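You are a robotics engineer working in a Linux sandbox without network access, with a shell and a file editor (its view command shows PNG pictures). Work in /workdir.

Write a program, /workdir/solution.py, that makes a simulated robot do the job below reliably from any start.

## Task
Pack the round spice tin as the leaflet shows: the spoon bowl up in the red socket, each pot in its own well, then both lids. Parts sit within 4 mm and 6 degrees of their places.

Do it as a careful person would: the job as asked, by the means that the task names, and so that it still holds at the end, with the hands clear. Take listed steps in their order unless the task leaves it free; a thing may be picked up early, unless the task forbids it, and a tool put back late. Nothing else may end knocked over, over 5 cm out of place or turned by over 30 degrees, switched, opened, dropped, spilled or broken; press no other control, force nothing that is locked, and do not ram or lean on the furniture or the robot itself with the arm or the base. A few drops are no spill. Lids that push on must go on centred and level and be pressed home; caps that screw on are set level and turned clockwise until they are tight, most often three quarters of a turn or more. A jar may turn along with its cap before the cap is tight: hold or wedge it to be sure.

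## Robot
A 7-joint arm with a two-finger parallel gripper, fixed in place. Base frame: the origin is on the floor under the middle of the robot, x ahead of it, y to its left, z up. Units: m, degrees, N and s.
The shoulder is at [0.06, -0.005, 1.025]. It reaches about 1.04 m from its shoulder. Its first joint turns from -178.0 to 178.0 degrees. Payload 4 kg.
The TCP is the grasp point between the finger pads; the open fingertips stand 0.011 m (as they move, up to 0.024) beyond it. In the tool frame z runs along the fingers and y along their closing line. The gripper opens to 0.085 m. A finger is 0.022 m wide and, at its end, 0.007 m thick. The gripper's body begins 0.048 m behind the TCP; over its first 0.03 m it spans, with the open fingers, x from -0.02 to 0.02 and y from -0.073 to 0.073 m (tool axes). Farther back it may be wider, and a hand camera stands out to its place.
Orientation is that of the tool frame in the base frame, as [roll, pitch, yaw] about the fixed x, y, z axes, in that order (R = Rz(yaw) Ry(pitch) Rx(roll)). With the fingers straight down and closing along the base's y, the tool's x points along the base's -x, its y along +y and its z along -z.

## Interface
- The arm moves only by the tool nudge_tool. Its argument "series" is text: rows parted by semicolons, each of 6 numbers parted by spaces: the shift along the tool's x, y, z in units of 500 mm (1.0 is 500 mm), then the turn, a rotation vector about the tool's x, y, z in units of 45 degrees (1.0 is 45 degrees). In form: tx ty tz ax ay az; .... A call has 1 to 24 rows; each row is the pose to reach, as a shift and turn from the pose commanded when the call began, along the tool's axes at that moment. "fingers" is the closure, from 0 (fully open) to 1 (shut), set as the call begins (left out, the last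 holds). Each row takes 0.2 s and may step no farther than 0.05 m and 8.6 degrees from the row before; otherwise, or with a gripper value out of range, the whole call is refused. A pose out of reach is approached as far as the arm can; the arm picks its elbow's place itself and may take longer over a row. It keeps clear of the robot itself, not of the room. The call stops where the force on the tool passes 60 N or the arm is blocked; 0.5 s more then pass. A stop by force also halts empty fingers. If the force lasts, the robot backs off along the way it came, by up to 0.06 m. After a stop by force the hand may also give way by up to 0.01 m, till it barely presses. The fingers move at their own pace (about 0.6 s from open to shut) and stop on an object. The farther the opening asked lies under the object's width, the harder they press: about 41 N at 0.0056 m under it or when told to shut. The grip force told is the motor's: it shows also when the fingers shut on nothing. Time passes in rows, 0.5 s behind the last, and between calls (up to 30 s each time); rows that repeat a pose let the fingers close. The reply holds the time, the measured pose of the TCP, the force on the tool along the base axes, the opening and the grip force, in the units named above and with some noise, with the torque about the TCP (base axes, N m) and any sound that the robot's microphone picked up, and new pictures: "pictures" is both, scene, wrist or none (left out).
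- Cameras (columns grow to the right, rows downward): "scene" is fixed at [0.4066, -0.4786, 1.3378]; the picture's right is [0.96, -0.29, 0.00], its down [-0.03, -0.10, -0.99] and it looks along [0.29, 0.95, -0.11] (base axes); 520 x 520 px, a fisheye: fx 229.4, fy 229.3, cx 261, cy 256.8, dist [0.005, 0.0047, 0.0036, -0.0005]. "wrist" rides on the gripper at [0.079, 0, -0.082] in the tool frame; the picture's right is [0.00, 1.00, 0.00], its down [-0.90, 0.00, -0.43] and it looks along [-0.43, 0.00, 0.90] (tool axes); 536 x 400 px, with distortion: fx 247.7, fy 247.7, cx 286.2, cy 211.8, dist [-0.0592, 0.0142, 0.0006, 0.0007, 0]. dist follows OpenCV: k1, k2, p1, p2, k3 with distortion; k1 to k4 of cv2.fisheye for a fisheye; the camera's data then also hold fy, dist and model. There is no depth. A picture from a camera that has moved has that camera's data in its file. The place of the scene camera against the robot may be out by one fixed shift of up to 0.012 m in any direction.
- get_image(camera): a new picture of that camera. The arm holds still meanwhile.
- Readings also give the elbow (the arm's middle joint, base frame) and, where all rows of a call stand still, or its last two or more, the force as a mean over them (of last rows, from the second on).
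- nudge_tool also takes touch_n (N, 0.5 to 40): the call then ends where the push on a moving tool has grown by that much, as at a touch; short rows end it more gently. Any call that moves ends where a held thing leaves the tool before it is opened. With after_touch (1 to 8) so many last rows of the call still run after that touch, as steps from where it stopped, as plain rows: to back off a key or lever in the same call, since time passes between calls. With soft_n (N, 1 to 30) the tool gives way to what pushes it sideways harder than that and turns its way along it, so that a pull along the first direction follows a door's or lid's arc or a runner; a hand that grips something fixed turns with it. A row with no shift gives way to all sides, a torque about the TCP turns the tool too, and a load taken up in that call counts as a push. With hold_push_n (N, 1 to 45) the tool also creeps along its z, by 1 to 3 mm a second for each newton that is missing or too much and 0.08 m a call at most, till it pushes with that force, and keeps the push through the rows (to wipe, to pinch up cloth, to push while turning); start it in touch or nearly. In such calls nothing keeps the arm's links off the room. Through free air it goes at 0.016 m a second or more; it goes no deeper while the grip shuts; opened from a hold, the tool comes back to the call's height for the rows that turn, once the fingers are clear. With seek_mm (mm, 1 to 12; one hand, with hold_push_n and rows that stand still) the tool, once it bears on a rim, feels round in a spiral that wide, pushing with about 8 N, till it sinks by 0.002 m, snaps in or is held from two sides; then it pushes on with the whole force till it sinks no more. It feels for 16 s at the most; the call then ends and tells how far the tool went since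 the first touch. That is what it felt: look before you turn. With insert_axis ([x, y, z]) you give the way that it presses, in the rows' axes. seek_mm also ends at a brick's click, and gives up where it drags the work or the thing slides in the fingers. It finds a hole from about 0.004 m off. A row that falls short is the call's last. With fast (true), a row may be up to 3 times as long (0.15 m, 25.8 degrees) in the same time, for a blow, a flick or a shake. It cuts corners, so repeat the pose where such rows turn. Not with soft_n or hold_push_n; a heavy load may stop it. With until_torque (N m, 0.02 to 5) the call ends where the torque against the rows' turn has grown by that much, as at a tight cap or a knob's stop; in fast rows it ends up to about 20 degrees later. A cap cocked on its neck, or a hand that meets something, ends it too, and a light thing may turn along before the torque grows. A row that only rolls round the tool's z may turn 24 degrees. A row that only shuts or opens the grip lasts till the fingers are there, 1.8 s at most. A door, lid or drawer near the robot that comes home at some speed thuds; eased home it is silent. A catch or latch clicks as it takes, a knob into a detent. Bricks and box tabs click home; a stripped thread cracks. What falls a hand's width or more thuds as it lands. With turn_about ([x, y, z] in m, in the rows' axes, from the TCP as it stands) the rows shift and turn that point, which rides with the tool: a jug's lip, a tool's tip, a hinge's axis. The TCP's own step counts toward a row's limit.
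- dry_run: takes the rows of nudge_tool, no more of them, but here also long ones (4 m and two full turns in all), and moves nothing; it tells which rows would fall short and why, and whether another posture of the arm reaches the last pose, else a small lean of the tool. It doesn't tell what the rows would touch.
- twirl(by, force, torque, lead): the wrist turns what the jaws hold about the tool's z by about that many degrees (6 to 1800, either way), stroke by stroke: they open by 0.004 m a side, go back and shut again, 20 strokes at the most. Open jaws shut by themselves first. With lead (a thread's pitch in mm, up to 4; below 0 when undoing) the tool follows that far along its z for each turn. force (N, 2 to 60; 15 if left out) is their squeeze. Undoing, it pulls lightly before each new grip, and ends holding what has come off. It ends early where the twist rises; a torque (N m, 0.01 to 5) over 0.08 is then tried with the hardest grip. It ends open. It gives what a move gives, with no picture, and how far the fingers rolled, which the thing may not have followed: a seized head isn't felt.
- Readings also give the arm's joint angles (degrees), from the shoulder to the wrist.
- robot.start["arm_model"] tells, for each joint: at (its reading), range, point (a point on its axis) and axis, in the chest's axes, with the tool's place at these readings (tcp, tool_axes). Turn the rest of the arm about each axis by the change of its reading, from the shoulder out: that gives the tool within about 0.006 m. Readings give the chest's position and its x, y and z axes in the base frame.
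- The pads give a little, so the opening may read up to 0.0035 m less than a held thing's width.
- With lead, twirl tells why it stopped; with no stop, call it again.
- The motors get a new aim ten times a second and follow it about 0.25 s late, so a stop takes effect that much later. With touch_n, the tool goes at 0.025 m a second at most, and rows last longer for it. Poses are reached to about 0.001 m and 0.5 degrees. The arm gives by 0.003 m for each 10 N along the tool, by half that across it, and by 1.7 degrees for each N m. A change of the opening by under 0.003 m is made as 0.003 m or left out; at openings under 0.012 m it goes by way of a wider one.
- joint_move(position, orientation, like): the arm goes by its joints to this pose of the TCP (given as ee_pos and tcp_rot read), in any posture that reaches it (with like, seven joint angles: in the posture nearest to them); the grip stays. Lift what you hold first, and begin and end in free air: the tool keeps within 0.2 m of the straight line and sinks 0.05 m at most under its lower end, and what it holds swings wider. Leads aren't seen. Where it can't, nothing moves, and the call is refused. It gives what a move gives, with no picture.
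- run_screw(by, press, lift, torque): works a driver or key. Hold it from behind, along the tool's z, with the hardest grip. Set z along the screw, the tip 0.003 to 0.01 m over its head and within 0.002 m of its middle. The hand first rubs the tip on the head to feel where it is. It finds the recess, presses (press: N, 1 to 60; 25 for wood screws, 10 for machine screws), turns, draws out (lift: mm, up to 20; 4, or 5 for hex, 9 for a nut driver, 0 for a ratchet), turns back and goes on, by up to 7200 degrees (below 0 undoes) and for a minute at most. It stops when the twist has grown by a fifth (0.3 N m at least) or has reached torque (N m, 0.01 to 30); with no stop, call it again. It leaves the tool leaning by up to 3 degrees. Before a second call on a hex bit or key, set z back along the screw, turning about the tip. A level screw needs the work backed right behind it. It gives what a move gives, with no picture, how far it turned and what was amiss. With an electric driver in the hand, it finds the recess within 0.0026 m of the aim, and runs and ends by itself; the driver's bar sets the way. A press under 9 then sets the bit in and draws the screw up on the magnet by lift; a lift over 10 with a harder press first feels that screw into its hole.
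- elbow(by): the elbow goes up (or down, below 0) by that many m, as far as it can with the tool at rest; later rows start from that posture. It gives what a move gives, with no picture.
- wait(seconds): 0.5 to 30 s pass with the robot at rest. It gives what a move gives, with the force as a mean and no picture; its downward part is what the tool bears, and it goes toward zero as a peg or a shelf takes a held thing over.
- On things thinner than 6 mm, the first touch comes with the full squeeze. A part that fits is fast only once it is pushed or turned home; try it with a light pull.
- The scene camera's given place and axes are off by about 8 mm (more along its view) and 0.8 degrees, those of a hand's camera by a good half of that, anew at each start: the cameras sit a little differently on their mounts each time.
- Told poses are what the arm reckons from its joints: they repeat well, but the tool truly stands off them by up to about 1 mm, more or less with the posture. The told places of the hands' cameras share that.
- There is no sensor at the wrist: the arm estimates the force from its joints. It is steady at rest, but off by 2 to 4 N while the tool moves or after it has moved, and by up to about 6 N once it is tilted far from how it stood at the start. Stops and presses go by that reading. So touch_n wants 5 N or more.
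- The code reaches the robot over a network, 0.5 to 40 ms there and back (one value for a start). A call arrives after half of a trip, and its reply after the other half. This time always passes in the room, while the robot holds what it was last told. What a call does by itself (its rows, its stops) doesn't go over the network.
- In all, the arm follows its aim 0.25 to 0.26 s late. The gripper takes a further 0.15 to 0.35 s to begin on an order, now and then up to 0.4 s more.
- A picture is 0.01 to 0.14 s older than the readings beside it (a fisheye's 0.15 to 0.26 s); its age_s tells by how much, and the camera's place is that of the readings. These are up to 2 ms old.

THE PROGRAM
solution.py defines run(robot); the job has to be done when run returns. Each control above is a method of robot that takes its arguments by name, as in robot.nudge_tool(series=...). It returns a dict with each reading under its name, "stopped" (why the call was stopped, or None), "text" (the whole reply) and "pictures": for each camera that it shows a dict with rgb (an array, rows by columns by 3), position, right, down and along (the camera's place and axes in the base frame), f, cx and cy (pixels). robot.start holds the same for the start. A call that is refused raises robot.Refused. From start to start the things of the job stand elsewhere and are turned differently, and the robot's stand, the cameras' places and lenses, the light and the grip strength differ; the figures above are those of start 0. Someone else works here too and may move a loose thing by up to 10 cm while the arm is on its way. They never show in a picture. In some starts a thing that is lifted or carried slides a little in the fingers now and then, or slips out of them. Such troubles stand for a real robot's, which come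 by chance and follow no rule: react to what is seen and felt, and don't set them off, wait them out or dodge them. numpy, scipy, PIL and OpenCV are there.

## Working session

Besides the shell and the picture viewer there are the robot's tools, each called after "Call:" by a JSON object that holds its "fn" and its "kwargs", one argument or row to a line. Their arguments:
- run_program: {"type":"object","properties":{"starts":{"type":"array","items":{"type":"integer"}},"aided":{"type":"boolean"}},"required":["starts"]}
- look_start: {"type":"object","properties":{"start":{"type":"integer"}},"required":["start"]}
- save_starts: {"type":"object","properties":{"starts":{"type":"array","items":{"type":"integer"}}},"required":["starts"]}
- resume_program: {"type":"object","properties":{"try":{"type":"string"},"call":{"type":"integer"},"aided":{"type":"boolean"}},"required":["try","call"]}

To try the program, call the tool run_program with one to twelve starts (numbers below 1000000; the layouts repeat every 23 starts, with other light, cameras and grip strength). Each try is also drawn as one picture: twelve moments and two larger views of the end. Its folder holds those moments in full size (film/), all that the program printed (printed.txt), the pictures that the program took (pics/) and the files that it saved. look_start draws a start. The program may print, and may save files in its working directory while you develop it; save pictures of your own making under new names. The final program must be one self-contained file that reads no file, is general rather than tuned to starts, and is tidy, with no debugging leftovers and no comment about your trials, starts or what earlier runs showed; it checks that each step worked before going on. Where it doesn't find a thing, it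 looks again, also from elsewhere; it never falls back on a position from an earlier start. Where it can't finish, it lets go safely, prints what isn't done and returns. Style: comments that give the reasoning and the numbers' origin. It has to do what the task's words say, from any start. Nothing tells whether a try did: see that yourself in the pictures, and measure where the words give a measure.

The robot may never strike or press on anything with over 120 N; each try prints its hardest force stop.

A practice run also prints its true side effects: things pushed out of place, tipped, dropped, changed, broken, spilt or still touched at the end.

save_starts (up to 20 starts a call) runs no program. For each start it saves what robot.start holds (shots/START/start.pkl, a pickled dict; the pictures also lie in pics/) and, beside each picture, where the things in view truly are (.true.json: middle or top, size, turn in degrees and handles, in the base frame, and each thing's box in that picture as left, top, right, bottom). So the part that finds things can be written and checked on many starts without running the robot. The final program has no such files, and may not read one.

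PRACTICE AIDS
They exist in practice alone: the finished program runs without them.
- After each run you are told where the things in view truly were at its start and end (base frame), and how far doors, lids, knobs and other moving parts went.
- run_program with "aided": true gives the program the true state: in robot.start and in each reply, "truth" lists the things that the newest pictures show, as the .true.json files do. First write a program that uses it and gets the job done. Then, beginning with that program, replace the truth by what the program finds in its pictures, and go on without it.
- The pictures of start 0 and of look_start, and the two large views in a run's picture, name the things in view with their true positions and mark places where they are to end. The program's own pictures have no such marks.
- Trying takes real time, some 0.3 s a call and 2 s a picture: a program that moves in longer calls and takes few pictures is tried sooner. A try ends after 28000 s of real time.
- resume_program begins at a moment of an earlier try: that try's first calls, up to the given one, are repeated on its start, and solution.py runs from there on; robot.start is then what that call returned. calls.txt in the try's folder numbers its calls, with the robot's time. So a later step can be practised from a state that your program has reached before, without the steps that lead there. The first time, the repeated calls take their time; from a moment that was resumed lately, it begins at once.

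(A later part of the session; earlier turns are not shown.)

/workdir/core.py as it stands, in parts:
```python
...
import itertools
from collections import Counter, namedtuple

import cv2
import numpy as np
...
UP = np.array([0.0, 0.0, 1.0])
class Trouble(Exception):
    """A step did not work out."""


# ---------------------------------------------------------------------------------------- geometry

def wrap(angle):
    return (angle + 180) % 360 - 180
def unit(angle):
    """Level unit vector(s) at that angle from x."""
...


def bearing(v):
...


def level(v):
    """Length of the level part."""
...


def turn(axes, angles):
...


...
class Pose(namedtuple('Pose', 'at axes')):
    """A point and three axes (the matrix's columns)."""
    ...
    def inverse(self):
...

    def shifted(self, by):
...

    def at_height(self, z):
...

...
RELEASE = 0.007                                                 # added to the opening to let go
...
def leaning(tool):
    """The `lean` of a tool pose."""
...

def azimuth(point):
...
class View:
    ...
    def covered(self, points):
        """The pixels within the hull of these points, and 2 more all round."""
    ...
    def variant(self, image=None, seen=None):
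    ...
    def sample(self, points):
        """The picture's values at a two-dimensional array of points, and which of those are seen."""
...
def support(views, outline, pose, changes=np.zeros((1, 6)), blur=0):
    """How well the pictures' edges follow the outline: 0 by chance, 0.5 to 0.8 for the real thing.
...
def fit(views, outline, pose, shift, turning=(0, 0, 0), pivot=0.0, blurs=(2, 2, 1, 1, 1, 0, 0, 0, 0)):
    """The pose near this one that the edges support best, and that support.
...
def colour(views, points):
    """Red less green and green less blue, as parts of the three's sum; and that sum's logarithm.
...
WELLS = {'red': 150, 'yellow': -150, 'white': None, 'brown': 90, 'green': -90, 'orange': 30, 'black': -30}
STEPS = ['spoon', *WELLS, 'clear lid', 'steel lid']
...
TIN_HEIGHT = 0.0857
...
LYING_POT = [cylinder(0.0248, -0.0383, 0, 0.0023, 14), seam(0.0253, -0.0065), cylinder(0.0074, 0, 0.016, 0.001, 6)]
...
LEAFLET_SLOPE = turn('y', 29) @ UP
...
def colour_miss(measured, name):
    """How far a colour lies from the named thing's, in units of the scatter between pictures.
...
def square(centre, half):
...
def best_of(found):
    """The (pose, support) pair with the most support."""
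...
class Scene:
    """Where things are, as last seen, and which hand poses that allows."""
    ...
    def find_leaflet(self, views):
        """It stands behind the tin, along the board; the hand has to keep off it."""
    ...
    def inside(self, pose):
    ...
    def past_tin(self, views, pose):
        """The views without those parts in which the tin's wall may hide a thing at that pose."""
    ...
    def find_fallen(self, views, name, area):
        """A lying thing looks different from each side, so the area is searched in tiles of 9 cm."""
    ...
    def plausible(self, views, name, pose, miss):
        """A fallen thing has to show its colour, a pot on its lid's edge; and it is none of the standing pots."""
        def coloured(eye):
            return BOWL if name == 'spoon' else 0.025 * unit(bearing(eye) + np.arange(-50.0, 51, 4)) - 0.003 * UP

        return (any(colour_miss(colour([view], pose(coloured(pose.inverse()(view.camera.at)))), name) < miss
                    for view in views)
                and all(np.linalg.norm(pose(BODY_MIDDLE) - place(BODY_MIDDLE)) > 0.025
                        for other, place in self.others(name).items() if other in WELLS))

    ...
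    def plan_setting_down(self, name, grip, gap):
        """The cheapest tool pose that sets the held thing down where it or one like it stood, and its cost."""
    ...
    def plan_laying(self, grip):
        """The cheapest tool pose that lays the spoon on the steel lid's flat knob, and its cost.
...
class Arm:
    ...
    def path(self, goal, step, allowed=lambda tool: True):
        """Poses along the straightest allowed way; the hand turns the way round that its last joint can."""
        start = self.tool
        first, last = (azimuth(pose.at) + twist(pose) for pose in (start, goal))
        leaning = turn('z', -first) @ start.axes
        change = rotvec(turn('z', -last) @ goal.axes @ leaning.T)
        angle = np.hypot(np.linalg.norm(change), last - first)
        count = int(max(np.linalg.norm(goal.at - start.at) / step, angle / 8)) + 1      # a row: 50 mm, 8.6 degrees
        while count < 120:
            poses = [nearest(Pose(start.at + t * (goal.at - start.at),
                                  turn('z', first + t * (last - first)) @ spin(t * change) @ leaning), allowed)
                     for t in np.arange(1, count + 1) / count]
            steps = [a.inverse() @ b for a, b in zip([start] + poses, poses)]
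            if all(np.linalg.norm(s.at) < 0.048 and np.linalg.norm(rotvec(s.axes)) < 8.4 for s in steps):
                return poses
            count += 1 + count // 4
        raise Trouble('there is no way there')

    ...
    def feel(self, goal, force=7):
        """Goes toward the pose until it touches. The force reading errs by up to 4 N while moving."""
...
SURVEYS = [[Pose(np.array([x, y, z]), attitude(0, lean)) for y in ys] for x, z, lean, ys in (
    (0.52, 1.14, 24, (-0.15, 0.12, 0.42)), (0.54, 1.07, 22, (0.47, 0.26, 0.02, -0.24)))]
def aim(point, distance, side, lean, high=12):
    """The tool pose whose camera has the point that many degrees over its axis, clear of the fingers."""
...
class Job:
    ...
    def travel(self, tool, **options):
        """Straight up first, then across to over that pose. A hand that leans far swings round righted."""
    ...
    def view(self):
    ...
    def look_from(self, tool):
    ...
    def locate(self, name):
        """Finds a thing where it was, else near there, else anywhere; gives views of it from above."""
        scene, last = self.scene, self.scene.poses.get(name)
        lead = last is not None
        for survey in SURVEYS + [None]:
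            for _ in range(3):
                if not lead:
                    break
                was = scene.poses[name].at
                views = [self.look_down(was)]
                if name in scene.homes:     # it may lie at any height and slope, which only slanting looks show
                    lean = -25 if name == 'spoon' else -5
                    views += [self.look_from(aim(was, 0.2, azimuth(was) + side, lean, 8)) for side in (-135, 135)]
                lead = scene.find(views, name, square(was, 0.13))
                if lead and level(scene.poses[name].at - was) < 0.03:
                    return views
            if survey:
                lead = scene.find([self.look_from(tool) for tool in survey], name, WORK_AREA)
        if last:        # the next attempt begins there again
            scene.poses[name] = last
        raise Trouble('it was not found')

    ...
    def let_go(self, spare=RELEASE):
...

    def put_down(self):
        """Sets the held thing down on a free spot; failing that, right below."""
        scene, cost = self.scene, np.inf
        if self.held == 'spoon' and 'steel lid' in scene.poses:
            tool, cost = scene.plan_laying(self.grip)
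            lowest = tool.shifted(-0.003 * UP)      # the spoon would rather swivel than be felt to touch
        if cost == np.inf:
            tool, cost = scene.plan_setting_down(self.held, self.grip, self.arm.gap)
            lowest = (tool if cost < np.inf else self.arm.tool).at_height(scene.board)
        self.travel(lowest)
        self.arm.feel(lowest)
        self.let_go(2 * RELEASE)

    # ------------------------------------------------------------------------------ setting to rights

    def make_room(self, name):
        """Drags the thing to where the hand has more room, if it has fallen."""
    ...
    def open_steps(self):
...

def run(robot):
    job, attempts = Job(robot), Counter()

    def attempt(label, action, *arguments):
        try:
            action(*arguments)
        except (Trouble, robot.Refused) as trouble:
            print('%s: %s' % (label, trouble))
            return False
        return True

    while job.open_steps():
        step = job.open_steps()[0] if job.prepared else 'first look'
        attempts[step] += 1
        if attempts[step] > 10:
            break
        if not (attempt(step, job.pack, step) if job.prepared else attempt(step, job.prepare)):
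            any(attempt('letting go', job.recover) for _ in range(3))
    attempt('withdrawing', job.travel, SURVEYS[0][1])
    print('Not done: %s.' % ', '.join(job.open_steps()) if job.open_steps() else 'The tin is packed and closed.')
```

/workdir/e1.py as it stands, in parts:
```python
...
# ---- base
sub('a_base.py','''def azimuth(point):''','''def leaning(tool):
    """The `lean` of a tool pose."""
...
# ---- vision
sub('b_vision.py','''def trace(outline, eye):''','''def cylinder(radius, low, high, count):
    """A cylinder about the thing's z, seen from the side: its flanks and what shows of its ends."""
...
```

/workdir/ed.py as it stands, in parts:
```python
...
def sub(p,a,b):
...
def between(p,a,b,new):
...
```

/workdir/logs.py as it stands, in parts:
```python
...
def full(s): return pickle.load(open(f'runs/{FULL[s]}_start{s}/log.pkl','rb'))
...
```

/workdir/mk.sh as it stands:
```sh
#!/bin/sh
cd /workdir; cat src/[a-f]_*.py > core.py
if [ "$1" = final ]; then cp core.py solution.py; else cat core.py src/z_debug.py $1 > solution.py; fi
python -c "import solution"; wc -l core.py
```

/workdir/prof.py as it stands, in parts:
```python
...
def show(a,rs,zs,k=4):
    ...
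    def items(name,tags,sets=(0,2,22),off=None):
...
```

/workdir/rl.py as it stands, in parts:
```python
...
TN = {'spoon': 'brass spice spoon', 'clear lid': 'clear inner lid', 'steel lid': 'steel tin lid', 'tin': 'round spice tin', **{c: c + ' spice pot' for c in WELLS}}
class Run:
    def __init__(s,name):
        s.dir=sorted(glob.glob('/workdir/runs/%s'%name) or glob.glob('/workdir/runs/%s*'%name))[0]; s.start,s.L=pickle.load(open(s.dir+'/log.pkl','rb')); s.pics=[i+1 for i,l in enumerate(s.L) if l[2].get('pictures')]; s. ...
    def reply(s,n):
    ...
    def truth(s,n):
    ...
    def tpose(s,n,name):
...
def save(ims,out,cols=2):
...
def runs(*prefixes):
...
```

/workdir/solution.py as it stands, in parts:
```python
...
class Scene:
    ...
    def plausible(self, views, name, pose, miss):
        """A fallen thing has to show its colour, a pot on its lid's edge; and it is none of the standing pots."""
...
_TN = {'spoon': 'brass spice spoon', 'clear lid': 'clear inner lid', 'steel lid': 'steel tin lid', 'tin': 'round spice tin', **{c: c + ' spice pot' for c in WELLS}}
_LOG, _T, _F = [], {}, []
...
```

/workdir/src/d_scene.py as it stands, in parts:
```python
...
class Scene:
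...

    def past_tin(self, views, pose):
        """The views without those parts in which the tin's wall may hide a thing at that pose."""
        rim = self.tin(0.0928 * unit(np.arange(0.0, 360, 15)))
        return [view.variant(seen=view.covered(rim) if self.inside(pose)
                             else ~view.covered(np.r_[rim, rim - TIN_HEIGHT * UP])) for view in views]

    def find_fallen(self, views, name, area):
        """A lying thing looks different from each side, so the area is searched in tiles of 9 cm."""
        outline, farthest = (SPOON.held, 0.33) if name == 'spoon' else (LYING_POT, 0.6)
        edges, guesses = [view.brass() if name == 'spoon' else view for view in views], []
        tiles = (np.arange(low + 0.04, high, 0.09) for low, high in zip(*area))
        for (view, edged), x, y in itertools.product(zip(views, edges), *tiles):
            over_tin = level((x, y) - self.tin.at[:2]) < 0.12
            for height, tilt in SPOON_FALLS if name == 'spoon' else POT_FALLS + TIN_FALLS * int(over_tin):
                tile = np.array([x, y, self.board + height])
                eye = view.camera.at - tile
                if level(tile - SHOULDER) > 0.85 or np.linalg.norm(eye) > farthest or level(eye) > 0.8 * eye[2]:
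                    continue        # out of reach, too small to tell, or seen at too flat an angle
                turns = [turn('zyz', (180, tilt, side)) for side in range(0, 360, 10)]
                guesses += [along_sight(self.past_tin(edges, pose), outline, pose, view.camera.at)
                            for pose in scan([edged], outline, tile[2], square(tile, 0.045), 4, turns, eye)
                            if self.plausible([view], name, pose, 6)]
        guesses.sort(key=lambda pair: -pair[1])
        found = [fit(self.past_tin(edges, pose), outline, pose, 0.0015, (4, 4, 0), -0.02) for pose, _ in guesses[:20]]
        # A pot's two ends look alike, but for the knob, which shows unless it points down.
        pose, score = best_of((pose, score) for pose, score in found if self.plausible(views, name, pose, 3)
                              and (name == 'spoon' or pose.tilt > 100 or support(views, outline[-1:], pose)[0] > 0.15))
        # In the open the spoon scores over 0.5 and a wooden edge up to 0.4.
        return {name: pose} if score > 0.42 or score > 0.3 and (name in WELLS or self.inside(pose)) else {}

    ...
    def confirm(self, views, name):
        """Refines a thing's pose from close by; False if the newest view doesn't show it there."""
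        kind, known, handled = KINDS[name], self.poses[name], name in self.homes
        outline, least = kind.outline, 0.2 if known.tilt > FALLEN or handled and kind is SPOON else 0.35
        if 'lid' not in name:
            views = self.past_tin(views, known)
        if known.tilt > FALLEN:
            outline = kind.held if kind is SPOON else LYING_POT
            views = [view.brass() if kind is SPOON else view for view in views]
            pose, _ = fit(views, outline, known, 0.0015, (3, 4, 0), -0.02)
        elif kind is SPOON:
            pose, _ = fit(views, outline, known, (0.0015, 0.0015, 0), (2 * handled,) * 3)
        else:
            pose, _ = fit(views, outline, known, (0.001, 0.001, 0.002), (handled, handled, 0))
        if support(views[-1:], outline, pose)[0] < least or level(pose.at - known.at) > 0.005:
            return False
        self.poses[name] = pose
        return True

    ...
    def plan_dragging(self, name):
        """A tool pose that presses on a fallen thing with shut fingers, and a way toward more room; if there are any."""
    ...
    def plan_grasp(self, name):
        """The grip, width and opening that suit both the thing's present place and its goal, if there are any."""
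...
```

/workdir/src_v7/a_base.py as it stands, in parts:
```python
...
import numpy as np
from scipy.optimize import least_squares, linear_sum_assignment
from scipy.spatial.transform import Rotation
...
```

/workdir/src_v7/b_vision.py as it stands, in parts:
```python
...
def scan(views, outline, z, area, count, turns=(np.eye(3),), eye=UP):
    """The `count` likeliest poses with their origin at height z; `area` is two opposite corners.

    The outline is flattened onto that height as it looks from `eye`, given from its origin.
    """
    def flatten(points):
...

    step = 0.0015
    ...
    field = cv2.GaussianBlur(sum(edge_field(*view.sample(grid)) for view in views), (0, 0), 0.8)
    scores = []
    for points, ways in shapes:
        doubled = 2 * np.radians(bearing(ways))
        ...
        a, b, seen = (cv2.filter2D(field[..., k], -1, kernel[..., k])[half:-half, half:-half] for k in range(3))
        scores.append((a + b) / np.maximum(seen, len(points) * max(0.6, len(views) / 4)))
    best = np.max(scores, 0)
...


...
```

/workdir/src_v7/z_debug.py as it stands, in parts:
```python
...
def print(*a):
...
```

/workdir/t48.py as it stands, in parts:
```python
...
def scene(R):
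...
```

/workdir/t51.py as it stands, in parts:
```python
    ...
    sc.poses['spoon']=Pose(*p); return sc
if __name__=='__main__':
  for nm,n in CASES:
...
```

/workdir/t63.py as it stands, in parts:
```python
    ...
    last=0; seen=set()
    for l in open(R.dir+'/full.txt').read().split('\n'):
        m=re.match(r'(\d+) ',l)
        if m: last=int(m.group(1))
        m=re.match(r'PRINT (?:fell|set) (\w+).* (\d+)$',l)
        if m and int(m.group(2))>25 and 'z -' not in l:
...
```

View /workdir/v/a.png

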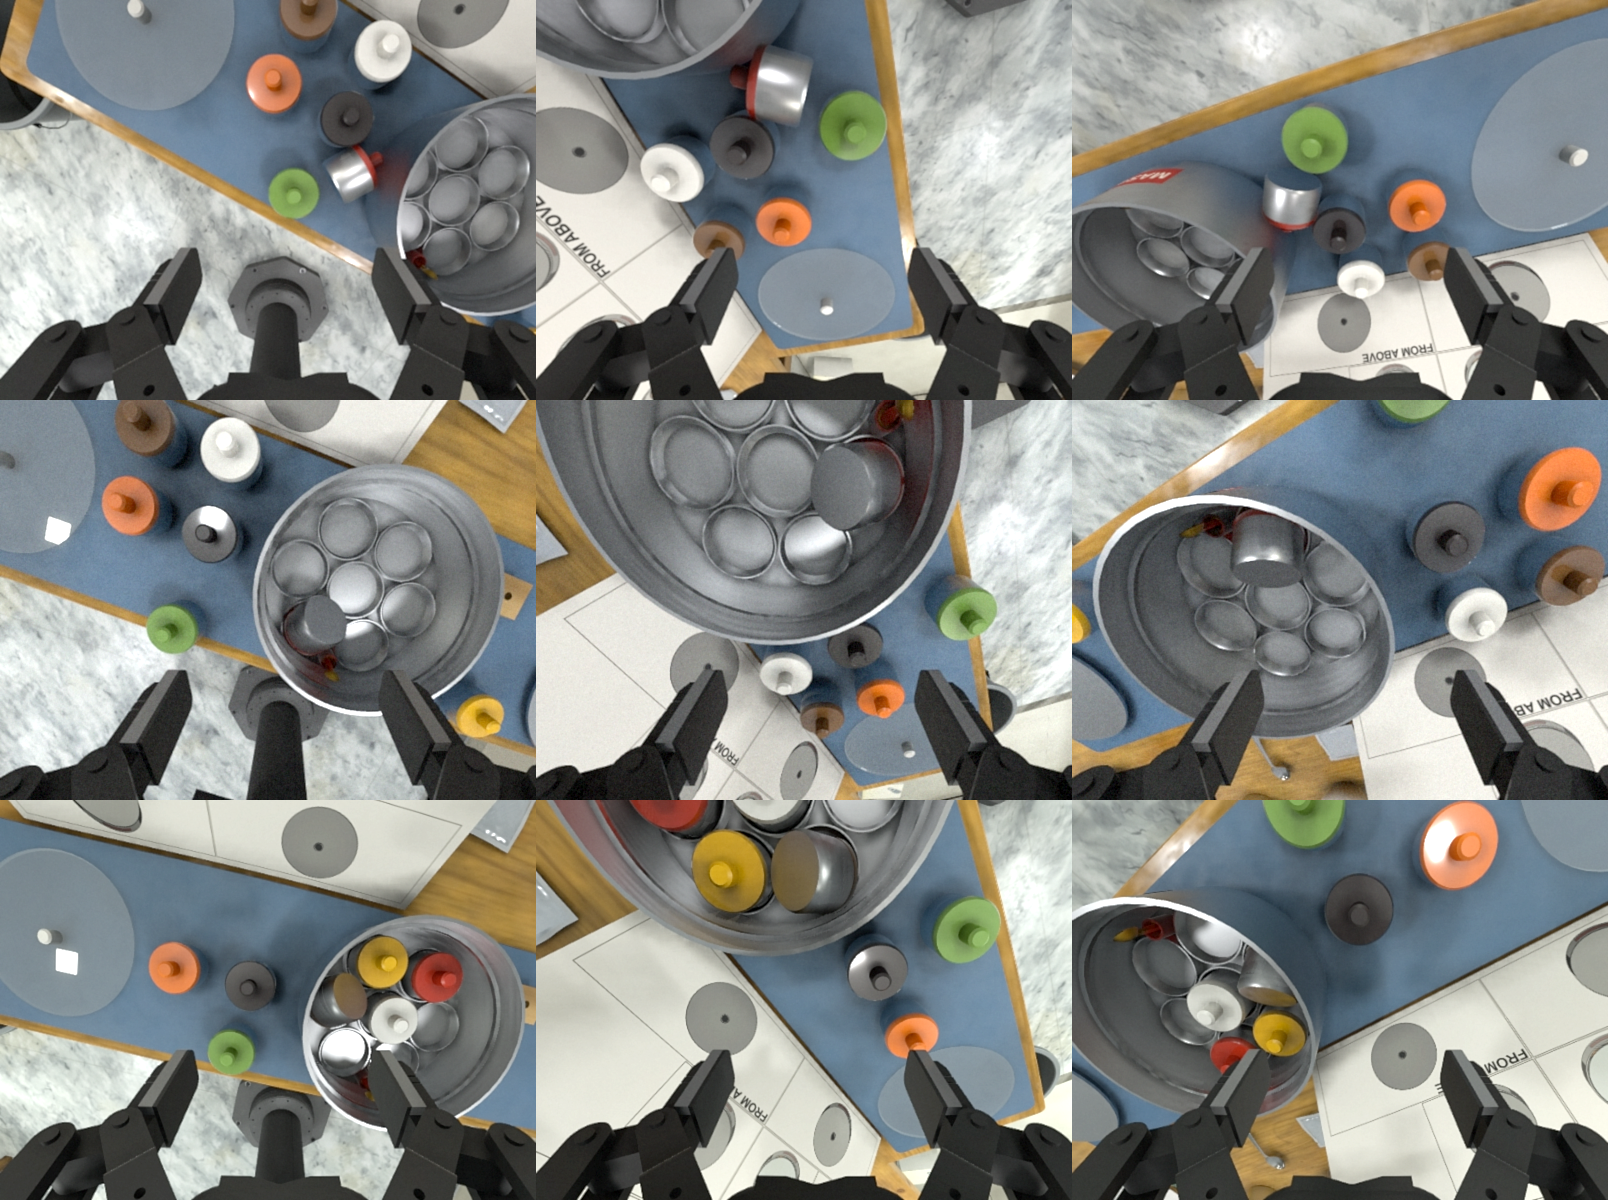

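```bash
cd /workdir && cat > t64.py <<'EOF'
from rl import *
import core,re,sys
def cases():
  for nm,R in runs('036','037'):
    last=0
    for l in open(R.dir+'/full.txt').read().split('\n'):
        m=re.match(r'(\d+) ',l)
        if m: last=int(m.group(1))
        m=re.match(r'PRINT (?:fell|set) (\w+).* (\d+)$',l)
        if m and int(m.group(2))>25 and 'z -' not in l:
            name=m.group(1); ns=[k for k in R.pics if k>last][:3]
            if len(ns)<3: continue
            sc=Scene(); sc.tin=R.tpose(ns[-1],'tin'); T=R.truth(ns[-1]); t=T[TN[name]]; sc.homes[name]=None
            sc.packed=[s for s in STEPS[:STEPS.index(name)] if sc.inside(R.tpose(ns[-1],s))]
            sc.poses={s:R.tpose(ns[-1],s) for s in WELLS if s!=name and s not in sc.packed}
            yield nm,last,name,sc,[R.view(n) for n in ns],t
def oracle(sc,views,t):
    c=np.array(t['centre']); best=[]
    for side in range(0,360,5):
        A=turn('zyz',(180,t['tilt'],side)); p=Pose(c+A@np.array([0,0,0.011]),A)
        best.append((p,support(sc.past_tin(views,p),LYING_POT,p,blur=1)[0]))
    p=best_of(best)[0]
    return fit(sc.past_tin(views,p),LYING_POT,p,0.001,(3,3,0),-0.02)
if __name__=='__main__':
  for nm,last,name,sc,vs,t in cases():
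    p,s=oracle(sc,vs,t)
    def col(eye): return 0.025*unit(bearing(eye)+np.arange(-50.0,51,4))-0.003*UP
    cm=[colour_miss(colour([v],p(col(p.inverse()(v.camera.at)))),name) for v in vs]
    r=sc.find_fallen(vs,name,square(np.array(t['centre']),0.13))
    print(nm,last,name,t['tilt'],'r%.0f'%(1000*level(p.at-sc.tin.at)),'true s %.2f k %.2f'%(s,support(vs,LYING_POT[-1:],p)[0]),np.round(cm,1),'found',r and '%.0f d%.0f'%(r[name].tilt,1000*np.linalg.norm(r[name].at-p.at)))
EOF
time python t64.py
```

```text
Still running in the background as job /tmp/bash_jobs.1000/892e5559f286 (pid 11445).
```

```bash
cat /tmp/bash_jobs.1000/892e5559f286/stdout; ps aux | grep t64 | head -3
```

```text
agent    11604  0.0  0.0   4320  2644 ?        S    21:52   0:00 grep t64
```

```bash
cd /workdir; ls -ld --time-style=full-iso runs/03[567]_* | awk '{print $7,$9}' | cut -c1-8,19-; sleep 240; cat /tmp/bash_jobs.1000/892e5559f286/stdout
```

```text
18:06:41 runs/035_start60
16:55:07 runs/035_start61
16:55:22 runs/035_start62
16:55:25 runs/035_start63
16:55:21 runs/035_start64
16:55:57 runs/035_start65
16:55:21 runs/035_start66
16:55:34 runs/035_start67
19:24:47 runs/036_start68
19:24:46 runs/036_start69
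19:24:51 runs/036_start70
19:24:26 runs/036_start71
19:24:27 runs/036_start72
21:46:40 runs/037_start71
21:49:23 runs/037_start72
21:36:03 runs/037_start73
21:36:02 runs/037_start74
19:48:19 runs/037_start75
21:36:00 runs/037_start76
```

```bash
sleep 120; cat /tmp/bash_jobs.1000/892e5559f286/stdout; ps aux | grep t64 | head -1
```

```text
(no output)
```

```bash
kill -- -$(cat /tmp/bash_jobs.1000/892e5559f286/pid); cd /workdir && cat > /tmp/e.py <<'EOF'
from ed import *
between('d_scene.py', "    def past_tin(self", "    def find_fallen", '''    def past_tin(self, views, inside):
        """The views without those parts in which the tin's wall may hide a thing that is inside it, or outside."""
        rim = self.tin(0.0928 * unit(np.arange(0.0, 360, 15)))
        return [view.variant(seen=view.covered(rim) if inside else ~view.covered(np.r_[rim, rim - TIN_HEIGHT * UP]))
                for view in views]

''')
sub('d_scene.py', "        tiles = (np.arange(low + 0.04", "        shown = {inside: self.past_tin(edges, inside) for inside in (False, True)}\n        tiles = (np.arange(low + 0.04")
sub('d_scene.py', "self.past_tin(edges, pose)", "shown[self.inside(pose)]")
sub('d_scene.py', "self.past_tin(views, known)", "self.past_tin(views, self.inside(known))")
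EOF
PYTHONPATH=. python /tmp/e.py; ./mk.sh; sed -i 's/sc.past_tin(views,p)/sc.past_tin(views,sc.inside(p))/g' t64.py; cat > t65.py <<'EOF'
from t64 import *
import cProfile,pstats
for nm,last,name,sc,vs,t in cases():
    if nm=='037_start76': break
cProfile.run("print(sc.find_fallen(vs,name,square(np.array(t['centre']),0.13)))",'/tmp/p'); pstats.Stats('/tmp/p').sort_stats('cumtime').print_stats(22)
EOF
python t65.py | cut -c1-150
```

```text
1502 core.py
{'red': Pose(at=array([0.65, 0.23, 0.81]), axes=array([[-0.02, -0.53,  0.85],
       [ 0.01, -0.85, -0.53],
       [ 1.  ,  0.  ,  0.02]]))}
Tue Dec 29 22:00:20 2026    /tmp/p

         5254756 function calls (5254729 primitive calls) in 53.615 seconds

   Ordered by: cumulative time
   List reduced from 292 to 22 due to restriction <22>

   ncalls  tottime  percall  cumtime  percall filename:lineno(function)
        1    0.000    0.000   53.617   53.617 {built-in method builtins.exec}
        1    0.000    0.000   53.617   53.617 <string>:1(<module>)
        1    0.039    0.039   53.616   53.616 /workdir/core.py:782(find_fallen)
      201    1.448    0.007   50.436    0.251 /workdir/core.py:417(scan)
    28944    0.178    0.000   41.264    0.001 /workdir/core.py:438(<genexpr>)
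    21708   41.086    0.002   41.086    0.002 {filter2D}
     7980    0.082    0.000    5.738    0.001 /workdir/core.py:354(trace)
    31848    0.063    0.000    5.654    0.000 /workdir/core.py:355(<genexpr>)
    15924    1.969    0.000    5.064    0.000 /workdir/core.py:331(piece)
      248    0.520    0.002    2.461    0.010 /workdir/core.py:358(support)
       20    0.036    0.002    2.100    0.105 /workdir/core.py:377(fit)
     2489    0.961    0.000    1.045    0.000 /workdir/core.py:238(project)
      210    0.053    0.000    0.658    0.003 /workdir/core.py:175(edge_field)
      201    0.003    0.000    0.657    0.003 {built-in method builtins.sum}
      402    0.002    0.000    0.654    0.002 /workdir/core.py:431(<genexpr>)
   101682    0.631    0.000    0.631    0.000 {method 'reduce' of 'numpy.ufunc' objects}
     7944    0.098    0.000    0.527    0.000 /workdir/core.py:348(piece)
```

```bash
cd /workdir && cat > /tmp/b.py <<'EOF'
import cv2,numpy as np,time
from scipy import fft
f=np.random.rand(131,131,3).astype('f'); k=np.zeros((71,71,3),'f'); k[np.random.randint(0,71,100),np.random.randint(0,71,100)]=1
def T(fn):
    t=time.process_time()
    for _ in range(200): fn()
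    return (time.process_time()-t)*5
print(T(lambda:[cv2.filter2D(f[...,j],-1,k[...,j]) for j in range(3)]))
print(T(lambda:[cv2.matchTemplate(f[...,j],k[...,j],cv2.TM_CCORR) for j in (slice(2),2)]))
size=[fft.next_fast_len(n,True) for n in f.shape[:2]]; S=fft.rfft2(f.transpose(2,0,1),size); kk=k.transpose(2,0,1).copy()
print(T(lambda:fft.irfft2(S*fft.rfft2(kk,size).conj(),size)), cv2.getNumThreads())
EOF
python /tmp/b.py; sed -n '/^39 /,/^52 /p' runs/037_start76/full.txt | cut -c1-150
```

```text
5.65825414
2.8740898449999994
0.34180836500000034 2
39 place>_line_up>fingers t95.2 [0.6544, 0.2389, 0.9612] gap0.0 F[0.0, -0.2, -0.7]   
PRINT fell red r 119 z 25 tilt 89
40 recover>fingers t97.1 [0.6544, 0.2389, 0.9611] gap22.8 F[0.0, -0.1, -0.7]   
41 pick>locate>look_down>move t98.6 [0.5705, 0.2829, 0.9672] gap85.2 F[-1.1, 0.1, 1.2]   PIC
42 pick>locate>move t103.2 [0.6214, 0.3186, 0.9349] gap85.2 F[-1.3, 0.0, 0.4]   PIC
43 pick>locate>move t108.1 [0.6255, 0.3129, 0.9348] gap85.2 F[-0.6, -0.9, 1.2]   
44 pick>locate>move t111.5 [0.6267, 0.3083, 0.9351] gap85.2 F[-1.4, 0.2, -0.2]   PIC
   find_fallen red None
   find red False [-19.3  71.9   0. ] tilt 0/89
45 pick>locate>move t146.6 [0.5201, -0.1504, 1.139] gap85.2 F[-0.8, 0.1, -0.2]   PIC
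46 pick>locate>move t148.9 [0.5211, 0.1199, 1.1399] gap85.2 F[-1.6, 0.1, 0.4]   PIC
47 pick>locate>move t151.5 [0.5194, 0.42, 1.1386] gap85.2 F[-1.8, 0.1, -0.8]   PIC
   find_fallen red None
   find red False [-19.3  71.9   0. ] tilt 0/89
48 pick>locate>move t183.0 [0.54, 0.47, 1.0704] gap85.2 F[-0.2, -0.3, 1.2]   PIC
49 pick>locate>move t185.1 [0.5398, 0.26, 1.0694] gap85.2 F[-0.4, 0.0, -0.7]   PIC
50 pick>locate>move t187.5 [0.539, 0.0196, 1.0702] gap85.2 F[-0.8, -0.1, -0.5]   PIC
51 pick>locate>move t189.8 [0.539, -0.2394, 1.0707] gap85.2 F[-2.4, 0.0, 0.3]   PIC
   find_fallen red None
   find red False [-19.3  71.9   0. ] tilt 0/89
PRINT red it was not found
52 pick>locate>look_down>move t223.5 [0.5717, 0.2836, 0.966] gap85.2 F[-0.5, -1.2, -0.5]   PIC
```

```bash
cd /workdir && cat > /tmp/e.py <<'EOF'
from ed import *
sub('a_base.py', "from scipy.optimize", "from scipy.fft import irfft2, next_fast_len, rfft2\nfrom scipy.optimize")
between('b_vision.py', "    scores = []\n    for points, ways in shapes:", "        scores.append((a + b)", '''    size = [next_fast_len(len(steps), real=True) for steps in (xs, ys)]
    spectrum, scores = rfft2(np.moveaxis(field, 2, 0), size), []
    for points, ways in shapes:
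        doubled = 2 * np.radians(bearing(ways))
        kernel = np.zeros((3, *size), np.float32)
        np.add.at(kernel, (..., *np.round(points.T / step).astype(int)),
                  [np.cos(doubled), -np.sin(doubled), np.ones(len(points))])
        a, b, seen = irfft2(spectrum * rfft2(kernel).conj(), size)[:, half:len(xs) - half, half:len(ys) - half]
''')
EOF
PYTHONPATH=. python /tmp/e.py; ./mk.sh; python t65.py | cut -c1-150 | head -22; cat > t66.py <<'EOF'
from t64 import *
for nm,last,name,sc,vs,t in cases():
    if nm=='037_start76': break
p,s=oracle(sc,vs,t); print(s,support(vs,LYING_POT[-1:],p))
def col(eye): return 0.025*unit(bearing(eye)+np.arange(-50.0,51,4))-0.003*UP
print([(colour([v],p(col(p.inverse()(v.camera.at)))),colour_miss(colour([v],p(col(p.inverse()(v.camera.at)))),name)) for v in vs])
for d in ((0,0),(0.02,0),(0,0.02),(0.04,0.04),(-0.019,0.072)):
    print(d,sc.find_fallen(vs,name,square(np.array(t['centre'])+(*d,0),0.13)).keys())
EOF
python t66.py
```

```text
1504 core.py
{'red': Pose(at=array([0.65, 0.23, 0.81]), axes=array([[-0.02, -0.53,  0.85],
       [ 0.01, -0.85, -0.53],
       [ 1.  ,  0.  ,  0.02]]))}
Tue Dec 29 22:01:08 2026    /tmp/p

         5638696 function calls (5638653 primitive calls) in 12.490 seconds

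   Ordered by: cumulative time
   List reduced from 324 to 22 due to restriction <22>

   ncalls  tottime  percall  cumtime  percall filename:lineno(function)
        1    0.000    0.000   12.493   12.493 {built-in method builtins.exec}
        1    0.000    0.000   12.493   12.493 <string>:1(<module>)
        1    0.026    0.026   12.489   12.489 /workdir/core.py:784(find_fallen)
      201    0.459    0.002    7.666    0.038 /workdir/core.py:418(scan)
     7980    0.063    0.000    4.704    0.001 /workdir/core.py:355(trace)
    31848    0.055    0.000    4.639    0.000 /workdir/core.py:356(<genexpr>)
      248    0.849    0.003    4.152    0.017 /workdir/core.py:359(support)
    15924    1.669    0.000    4.147    0.000 /workdir/core.py:332(piece)
       20    0.087    0.004    3.792    0.190 /workdir/core.py:378(fit)
0.40571457324062554 [0.2]
[(array([ 0.45,  0.02, -0.28]), 1.7793941385206518), (array([ 0.41,  0.02, -0.65]), 2.958079644506153), (array([ 0.36,  0.02, -0.4 ]), 2.031360342034318)]
(0, 0) dict_keys(['red'])
(0.02, 0) dict_keys(['red'])
(0, 0.02) dict_keys(['red'])
(0.04, 0.04) dict_keys(['red'])
(-0.019, 0.072) dict_keys(['red'])
```

```bash
cd /workdir && grep -l "replay" *.py | head; cat t48.py | head -30
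```

```text
solution.py
# feasibility of all grasps after a co-worker's move
from rl import *
import sys,time,json
def scene(R):
    sc=Scene(); T={}
    for l in R.L[:16][::-1]: T.update({t['name']:t for t in l[2].get('truth',[])})
    def P(k,foot,dy):
        t=T[TN[k]]; return upright(np.array(t['centre'])+(foot-t['size'][2]/2)*UP,t['yaw']+dy)
    sc.tin=P('tin',TIN_HEIGHT,-90); b=T['long blue board']
    sc.leaflet=upright((b['centre'][0]+0.122,b['centre'][1]+0.196,0.78))
    for k in STEPS: sc.poses[k]=P(k,KINDS[k].foot,90)
    sc.rest=upright(np.array(T['spoon rest']['centre'])+0.011*UP)
    return sc,b
def free(sc,name,at,b):
    r=0.097 if name=='tin' else KINDS[name].radius
    obs=[(p.at,KINDS[k].radius) for k,p in sc.poses.items() if k!=name]+[(sc.rest.at,0.024)]+([(sc.tin.at,0.097)] if name!='tin' else [])
    return all(level(at-a)>r+q+0.003 for a,q in obs) and at[0]-0.6*r>b['centre'][0]-0.11 and (at[0]+r<sc.leaflet.at[0] or abs(at[1]-sc.leaflet.at[1])>0.211+r)
if __name__=='__main__':
  half=int(sys.argv[1]); seen=set(); rng=np.random.default_rng(half)
  for nm,R in runs('020','026','029'):
    k=int(nm.split('start')[1])%23
    if k in seen or k%2!=half: continue
    seen.add(k); base,b=scene(R); t0=time.time(); n=0
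    for who in ['tin']*8+['clear lid','steel lid']*2+list(WELLS):
        sc=copy.deepcopy(base)
        for _ in range(200):
            d=rng.uniform(0.03,0.1)*unit(rng.uniform(0,360)); at=(sc.tin if who=='tin' else sc.poses[who]).at+d
            if free(sc,who,at,b): break
        else: continue
        if who=='tin': sc.tin=sc.tin.shifted(d)
```

```bash
cd /workdir && cat > replay.py <<'EOF'
"""replay.py: feed a logged run to solution.py; cut at call n"""
from rl import Run
import solution as S
class Done(BaseException): pass
class Rob:
    replay=True
    class Refused(Exception): pass
    def __init__(s,R,n): s.R,s.n,s.k,s.start=R,n,0,R.start
    def __getattr__(s,name):
        def f(**kw):
            s.k+=1
            if s.k>min(s.n,len(s.R.L)): raise Done
            r=s.R.L[s.k-1][2]
            return s.R.reply(s.k) if r.get('pictures') else r
        return f
def play(nm,n):
    S._LOG.clear(); S._F.clear(); S._T.clear()
    try: S.run(Rob(Run(nm),n))
    except Done: pass
EOF
./mk.sh x_pot.py; cat > t67.py <<'EOF'
from replay import *
import numpy as np
np.set_printoptions(precision=3,suppress=True)
old=S.Scene.find_fallen
def ff(sc,vs,name,area):
    global A; A=(sc,vs,name,area); raise Done
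S.Scene.find_fallen=ff
play('037_start76',44)
sc,vs,name,area=A
print(area,sc.board,{k:p.at for k,p in sc.poses.items()})
import t64
p,s=t64.oracle(sc,vs,S._T[S._TN[name]]); print(p.at,s,S.support(vs,S.LYING_POT[-1:],p),sc.plausible(vs,name,p,3))
def col(eye): return 0.025*S.unit(S.bearing(eye)+np.arange(-50.0,51,4))-0.003*S.UP
print([(S.colour([v],p(col(p.inverse()(v.camera.at)))),S.colour_miss(S.colour([v],p(col(p.inverse()(v.camera.at)))),name)) for v in vs])
print(old(sc,vs,name,area))
EOF
python t67.py
```

```text
1504 core.py
[39] fell red r 119 z 25 tilt 89
(array([0.49 , 0.181]), array([0.75 , 0.441])) 0.7890920145575215 {'yellow': array([ 0.569, -0.063,  0.825]), 'white': array([0.743, 0.28 , 0.826]), 'brown': array([0.739, 0.357, 0.825]), 'green': array([0.594, 0.279, 0.823]), 'orange': array([0.668, 0.352, 0.826]), 'black': array([0.669, 0.275, 0.825]), 'clear lid': array([0.669, 0.505, 0.791]), 'steel lid': array([ 0.643, -0.231,  0.799]), 'spoon': array([0.589, 0.124, 0.845]), 'red': array([0.62 , 0.311, 0.825])}
[0.649 0.234 0.814] 0.40512504890864626 [0.163] True
[(array([ 0.45 ,  0.02 , -0.274]), 1.7711988104173217), (array([ 0.389,  0.024, -0.659]), 2.8841773225071705), (array([ 0.347,  0.028, -0.383]), 1.9434010206085908)]
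{}
```

```bash
cd /workdir && cat > /tmp/e.py <<'EOF'
from ed import *
sub('d_scene.py', "support(views, outline[-1:], pose)[0] > 0.15", "support(views, outline[-1:], pose)[0] > 0.08")
EOF
PYTHONPATH=. python /tmp/e.py; ./mk.sh; cat > t68.py <<'EOF'
from t64 import *
import t48
for nm,last,name,sc,vs,t in cases():
    base,b=t48.scene(Run(nm)); sc.leaflet,sc.rest=base.leaflet,base.rest; sc.homes={k:base.poses[k] for k in STEPS[:STEPS.index(name)+1]}
    p,s=oracle(sc,vs,t)
    def col(eye): return 0.025*unit(bearing(eye)+np.arange(-50.0,51,4))-0.003*UP
    cm=[colour_miss(colour([v],p(col(p.inverse()(v.camera.at)))),name) for v in vs]
    sc.poses[name]=p; g,w,gap=sc.plan_grasp(name)
    print(nm,last,name,t['tilt'],'r%.0f'%(1000*level(p.at-sc.tin.at)),'true s %.2f k %.2f'%(s,support(vs,LYING_POT[-1:],p)[0]),np.round(cm,1),'grip',g and (round(leaning(g)),w,round(gap-w,3)),'drag',sc.plan_dragging(name)[0] is not None,flush=True)
EOF
timeout 550 python t68.py
```

```text
1504 core.py
036_start68 67 yellow 57 r71 true s 0.37 k 0.35 [1.7 1.4 1.4] grip None drag True
036_start68 210 green 137 r161 true s 0.41 k -0.03 [6.7 4.  2.1] grip (93, 0.0496, 0.022) drag True
036_start68 229 green 67 r229 true s 0.40 k 0.36 [0.1 0.4 0.3] grip (68, 0.0496, 0.022) drag True
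036_start68 273 orange 83 r45 true s 0.40 k 0.29 [1.6 1.8 1.3] grip None drag True
036_start69 39 red 27 r63 true s 0.47 k 0.44 [1.2 1.1 2.1] grip (40, 0.0496, 0.022) drag True
036_start69 75 yellow 89 r18 true s 0.43 k 0.34 [2.  1.7 2.6] grip (89, 0.0496, 0.022) drag True
036_start69 125 white 86 r41 true s 0.38 k 0.25 [0.9 1.1 0.4] grip (72, 0.0148, 0.007) drag True
036_start69 184 brown 137 r160 true s 0.46 k 0.02 [4.5 7.  4.8] grip None drag True
036_start69 288 orange 137 r63 true s 0.27 k -0.04 [2.8 3.6 4. ] grip None drag True
036_start70 200 black 89 r138 true s 0.44 k 0.41 [0.3 1.1 0.3] grip (59, 0.0148, 0.022) drag True
036_start72 227 black 137 r162 true s 0.47 k 0.02 [3.4 3.9 4.2] grip (106, 0.0496, 0.022) drag True
037_start71 145 green 27 r64 true s 0.35 k 0.28 [2.4 2.4 3.5] grip (27, 0.0148, 0.012) drag True
037_start71 180 orange 89 r213 true s 0.43 k 0.27 [0.3 1.2 0.5] grip (73, 0.0496, 0.022) drag True
037_start71 228 black 79 r48 true s 0.30 k 0.26 [0.3 0.9 0.8] grip (50, 0.0148, 0.022) drag True
037_start72 38 red 137 r216 true s 0.38 k 0.02 [6.3 7.5 0.8] grip (107, 0.0496, 0.022) drag True
037_start72 195 orange 89 r362 true s 0.00 k 0.00 [618.1 618.1 618.1] grip (104, 0.0496, 0.022) drag False
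037_start72 217 orange 89 r258 true s 0.48 k 0.39 [0.2 0.1 0.5] grip (89, 0.0496, 0.022) drag True
037_start72 272 black 70 r48 true s 0.31 k 0.18 [0.9 1.5 0.4] grip None drag True
037_start73 38 red 39 r220 true s 0.52 k 0.26 [619.6   0.7   2.9] grip (10, 0.0148, 0.022) drag False
037_start73 144 brown 137 r69 true s 0.32 k 0.00 [8.9 4.  9.5] grip None drag True
037_start74 49 red 137 r66 true s 0.28 k -0.00 [4.9 9.2 7.1] grip None drag True
037_start75 49 yellow 83 r44 true s 0.31 k 0.35 [0.9 0.2 0.6] grip (69, 0.0148, 0.022) drag True
037_start75 99 white 137 r56 true s 0.26 k -0.00 [4.6 3.4 3.8] grip None drag True
037_start76 39 red 89 r112 true s 0.41 k 0.20 [1.8 3.  2. ] grip (104, 0.0496, 0.022) drag True
```

```bash
cd /workdir && cat > /tmp/e.py <<'EOF'
from ed import *
sub('a_base.py', '''    """A step did not work out."""
''', '''    """A step did not work out."""


class NoWay(Trouble):
    """A pose can't be reached from where the arm is; nothing has moved."""
''')
sub('a_base.py', "from collections import Counter, namedtuple\n", "from collections import Counter, namedtuple\nfrom contextlib import suppress\n")
sub('e_arm.py', "raise Trouble('there is no way there')", "raise NoWay('there is no way there')")
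sub('f_job.py', '''                if name in scene.homes:     # it may lie at any height and slope, which only slanting looks show
                    lean = -25 if name == 'spoon' else -5
                    views += [self.look_from(aim(was, 0.2, azimuth(was) + side, lean, 8)) for side in (-135, 135)]
''', '''                # Once handled, it may lie at any height and slope, which only slanting looks show.
                for side in (-135, 135) if name in scene.homes else ():
                    with suppress(NoWay):
                        lean = -25 if name == 'spoon' else -5
                        views.append(self.look_from(aim(was, 0.2, azimuth(was) + side, lean, 8)))
''')
sub('d_scene.py', '''        return (any(colour_miss(colour([view], pose(coloured''', '''        if name in WELLS and pose.tilt > 110:       # with the knob down, a mere sliver of the lid shows
            miss *= 2
        return (any(colour_miss(colour([view], pose(coloured''')
sub('f_job.py', '''    def put_down(self):
        """Sets the held thing down on a free spot; failing that, right below."""
        scene, cost = self.scene, np.inf
        if self.held == 'spoon' and 'steel lid' in scene.poses:
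            tool, cost = scene.plan_laying(self.grip)
            lowest = tool.shifted(-0.003 * UP)      # the spoon would rather swivel than be felt to touch
        if cost == np.inf:
            tool, cost = scene.plan_setting_down(self.held, self.grip, self.arm.gap)
            lowest = (tool if cost < np.inf else self.arm.tool).at_height(scene.board)
        self.travel(lowest)
        self.arm.feel(lowest)
        self.let_go(2 * RELEASE)
''', '''    def put_down(self):
        """Sets the held thing down on a free spot; failing that, right below."""
        scene, cost = self.scene, np.inf
        if self.held == 'spoon' and 'steel lid' in scene.poses:
            tool, cost = scene.plan_laying(self.grip)
            lowest = tool.shifted(-0.003 * UP)      # the spoon would rather swivel than be felt to touch
        if cost == np.inf:
            tool, cost = scene.plan_setting_down(self.held, self.grip, self.arm.gap)
            lowest = (tool if cost < np.inf else self.arm.tool).at_height(scene.board)
        try:
            self.travel(lowest)
        except NoWay:
            lowest = self.arm.tool.at_height(scene.board)
        self.arm.feel(lowest)
        self.let_go(2 * RELEASE)
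''')
between('f_job.py', "def run(robot):", None, '''def run(robot):
    job, attempts, troubles = Job(robot), Counter(), Counter()

    def attempt(label, action, *arguments):
        attempts[label] += 1
        try:
            action(*arguments)
        except (Trouble, robot.Refused) as trouble:
            troubles[label, str(trouble)] += 1
            print('%s: %s' % (label, trouble))
            return False
        return True

    while job.open_steps():
        step = job.open_steps()[0] if job.prepared else 'first look'
        # A fallen spoon can take some eight attempts; but the same trouble five times over won't go away.
        if attempts[step] >= 12 or max(troubles.values(), default=0) >= 5:
            break
        if not (attempt(step, job.pack, step) if job.prepared else attempt(step, job.prepare)):
            for _ in range(3):
                if attempt('letting go', job.recover):
                    break
    attempt('withdrawing', job.travel, SURVEYS[0][1])
    print('Not done: %s.' % ', '.join(job.open_steps()) if job.open_steps() else 'The tin is packed and closed.')
''')
EOF
PYTHONPATH=. python /tmp/e.py; ./mk.sh; awk 'length>120 {print FILENAME": "FNR": "length}' src/[a-f]_*.py; python - <<'EOF'
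import ast,re
s=open('/workdir/core.py').read(); t=ast.parse(s)
names=set()
for n in ast.walk(t):
    if isinstance(n,(ast.FunctionDef,ast.ClassDef)): names.add(n.name)
    if isinstance(n,ast.Name) and isinstance(n.ctx,ast.Store): names.add(n.id)
    if isinstance(n,ast.arg): names.add(n.arg)
    if isinstance(n,ast.Attribute) and isinstance(n.ctx,ast.Store): names.add(n.attr)
print([n for n in names if len(re.findall(r'\b%s\b'%n,s))<2])
for f in ast.walk(t):
    if isinstance(f,ast.FunctionDef):
        st={n.id for n in ast.walk(f) if isinstance(n,ast.Name) and isinstance(n.ctx,ast.Store)}|{a.arg for a in f.args.args}
        ld={n.id for n in ast.walk(f) if isinstance(n,ast.Name) and isinstance(n.ctx,ast.Load)}
        if st-ld-{'_','self'}: print(f.name,st-ld)
EOF
```

```text
1520 core.py
src/d_scene.py: 381: 121
src/d_scene.py: 397: 122
src/d_scene.py: 404: 123
['__call__', '__matmul__', 'run']
```

```bash
cd /workdir && cat > t69.py <<'EOF'
from rl import *
import t48
ims=[]; seen=set()
for nm,R in runs('035','036','037','029'):
    k=int(nm.split('start')[1])
    if k%23 in seen: continue
    seen.add(k%23); sc,b=t48.scene(R); vs=[R.view(n) for n in R.pics[:3]]; sc.find_leaflet(vs)
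    u,w=np.meshgrid(np.linspace(0.21,-0.21,400),np.linspace(0.3,0,286)); P=sc.leaflet(u[...,None]*np.array([0,1,0])+w[...,None]*LEAFLET_SLOPE)
    v=max([R.view(n) for n in R.pics[:10]],key=lambda v:v.sample(P)[1].mean()); im=v.sample(P)[0].astype('f'); im=(255*np.clip(im/np.percentile(im,95),0,1)).astype('u1')
    cv2.putText(im,str(k),(5,20),0,0.7,(255,0,255),2); ims.append(im)
save(ims[:20],'v/a.png',4); print(len(ims))
EOF
python t69.py
```

```text
17
```

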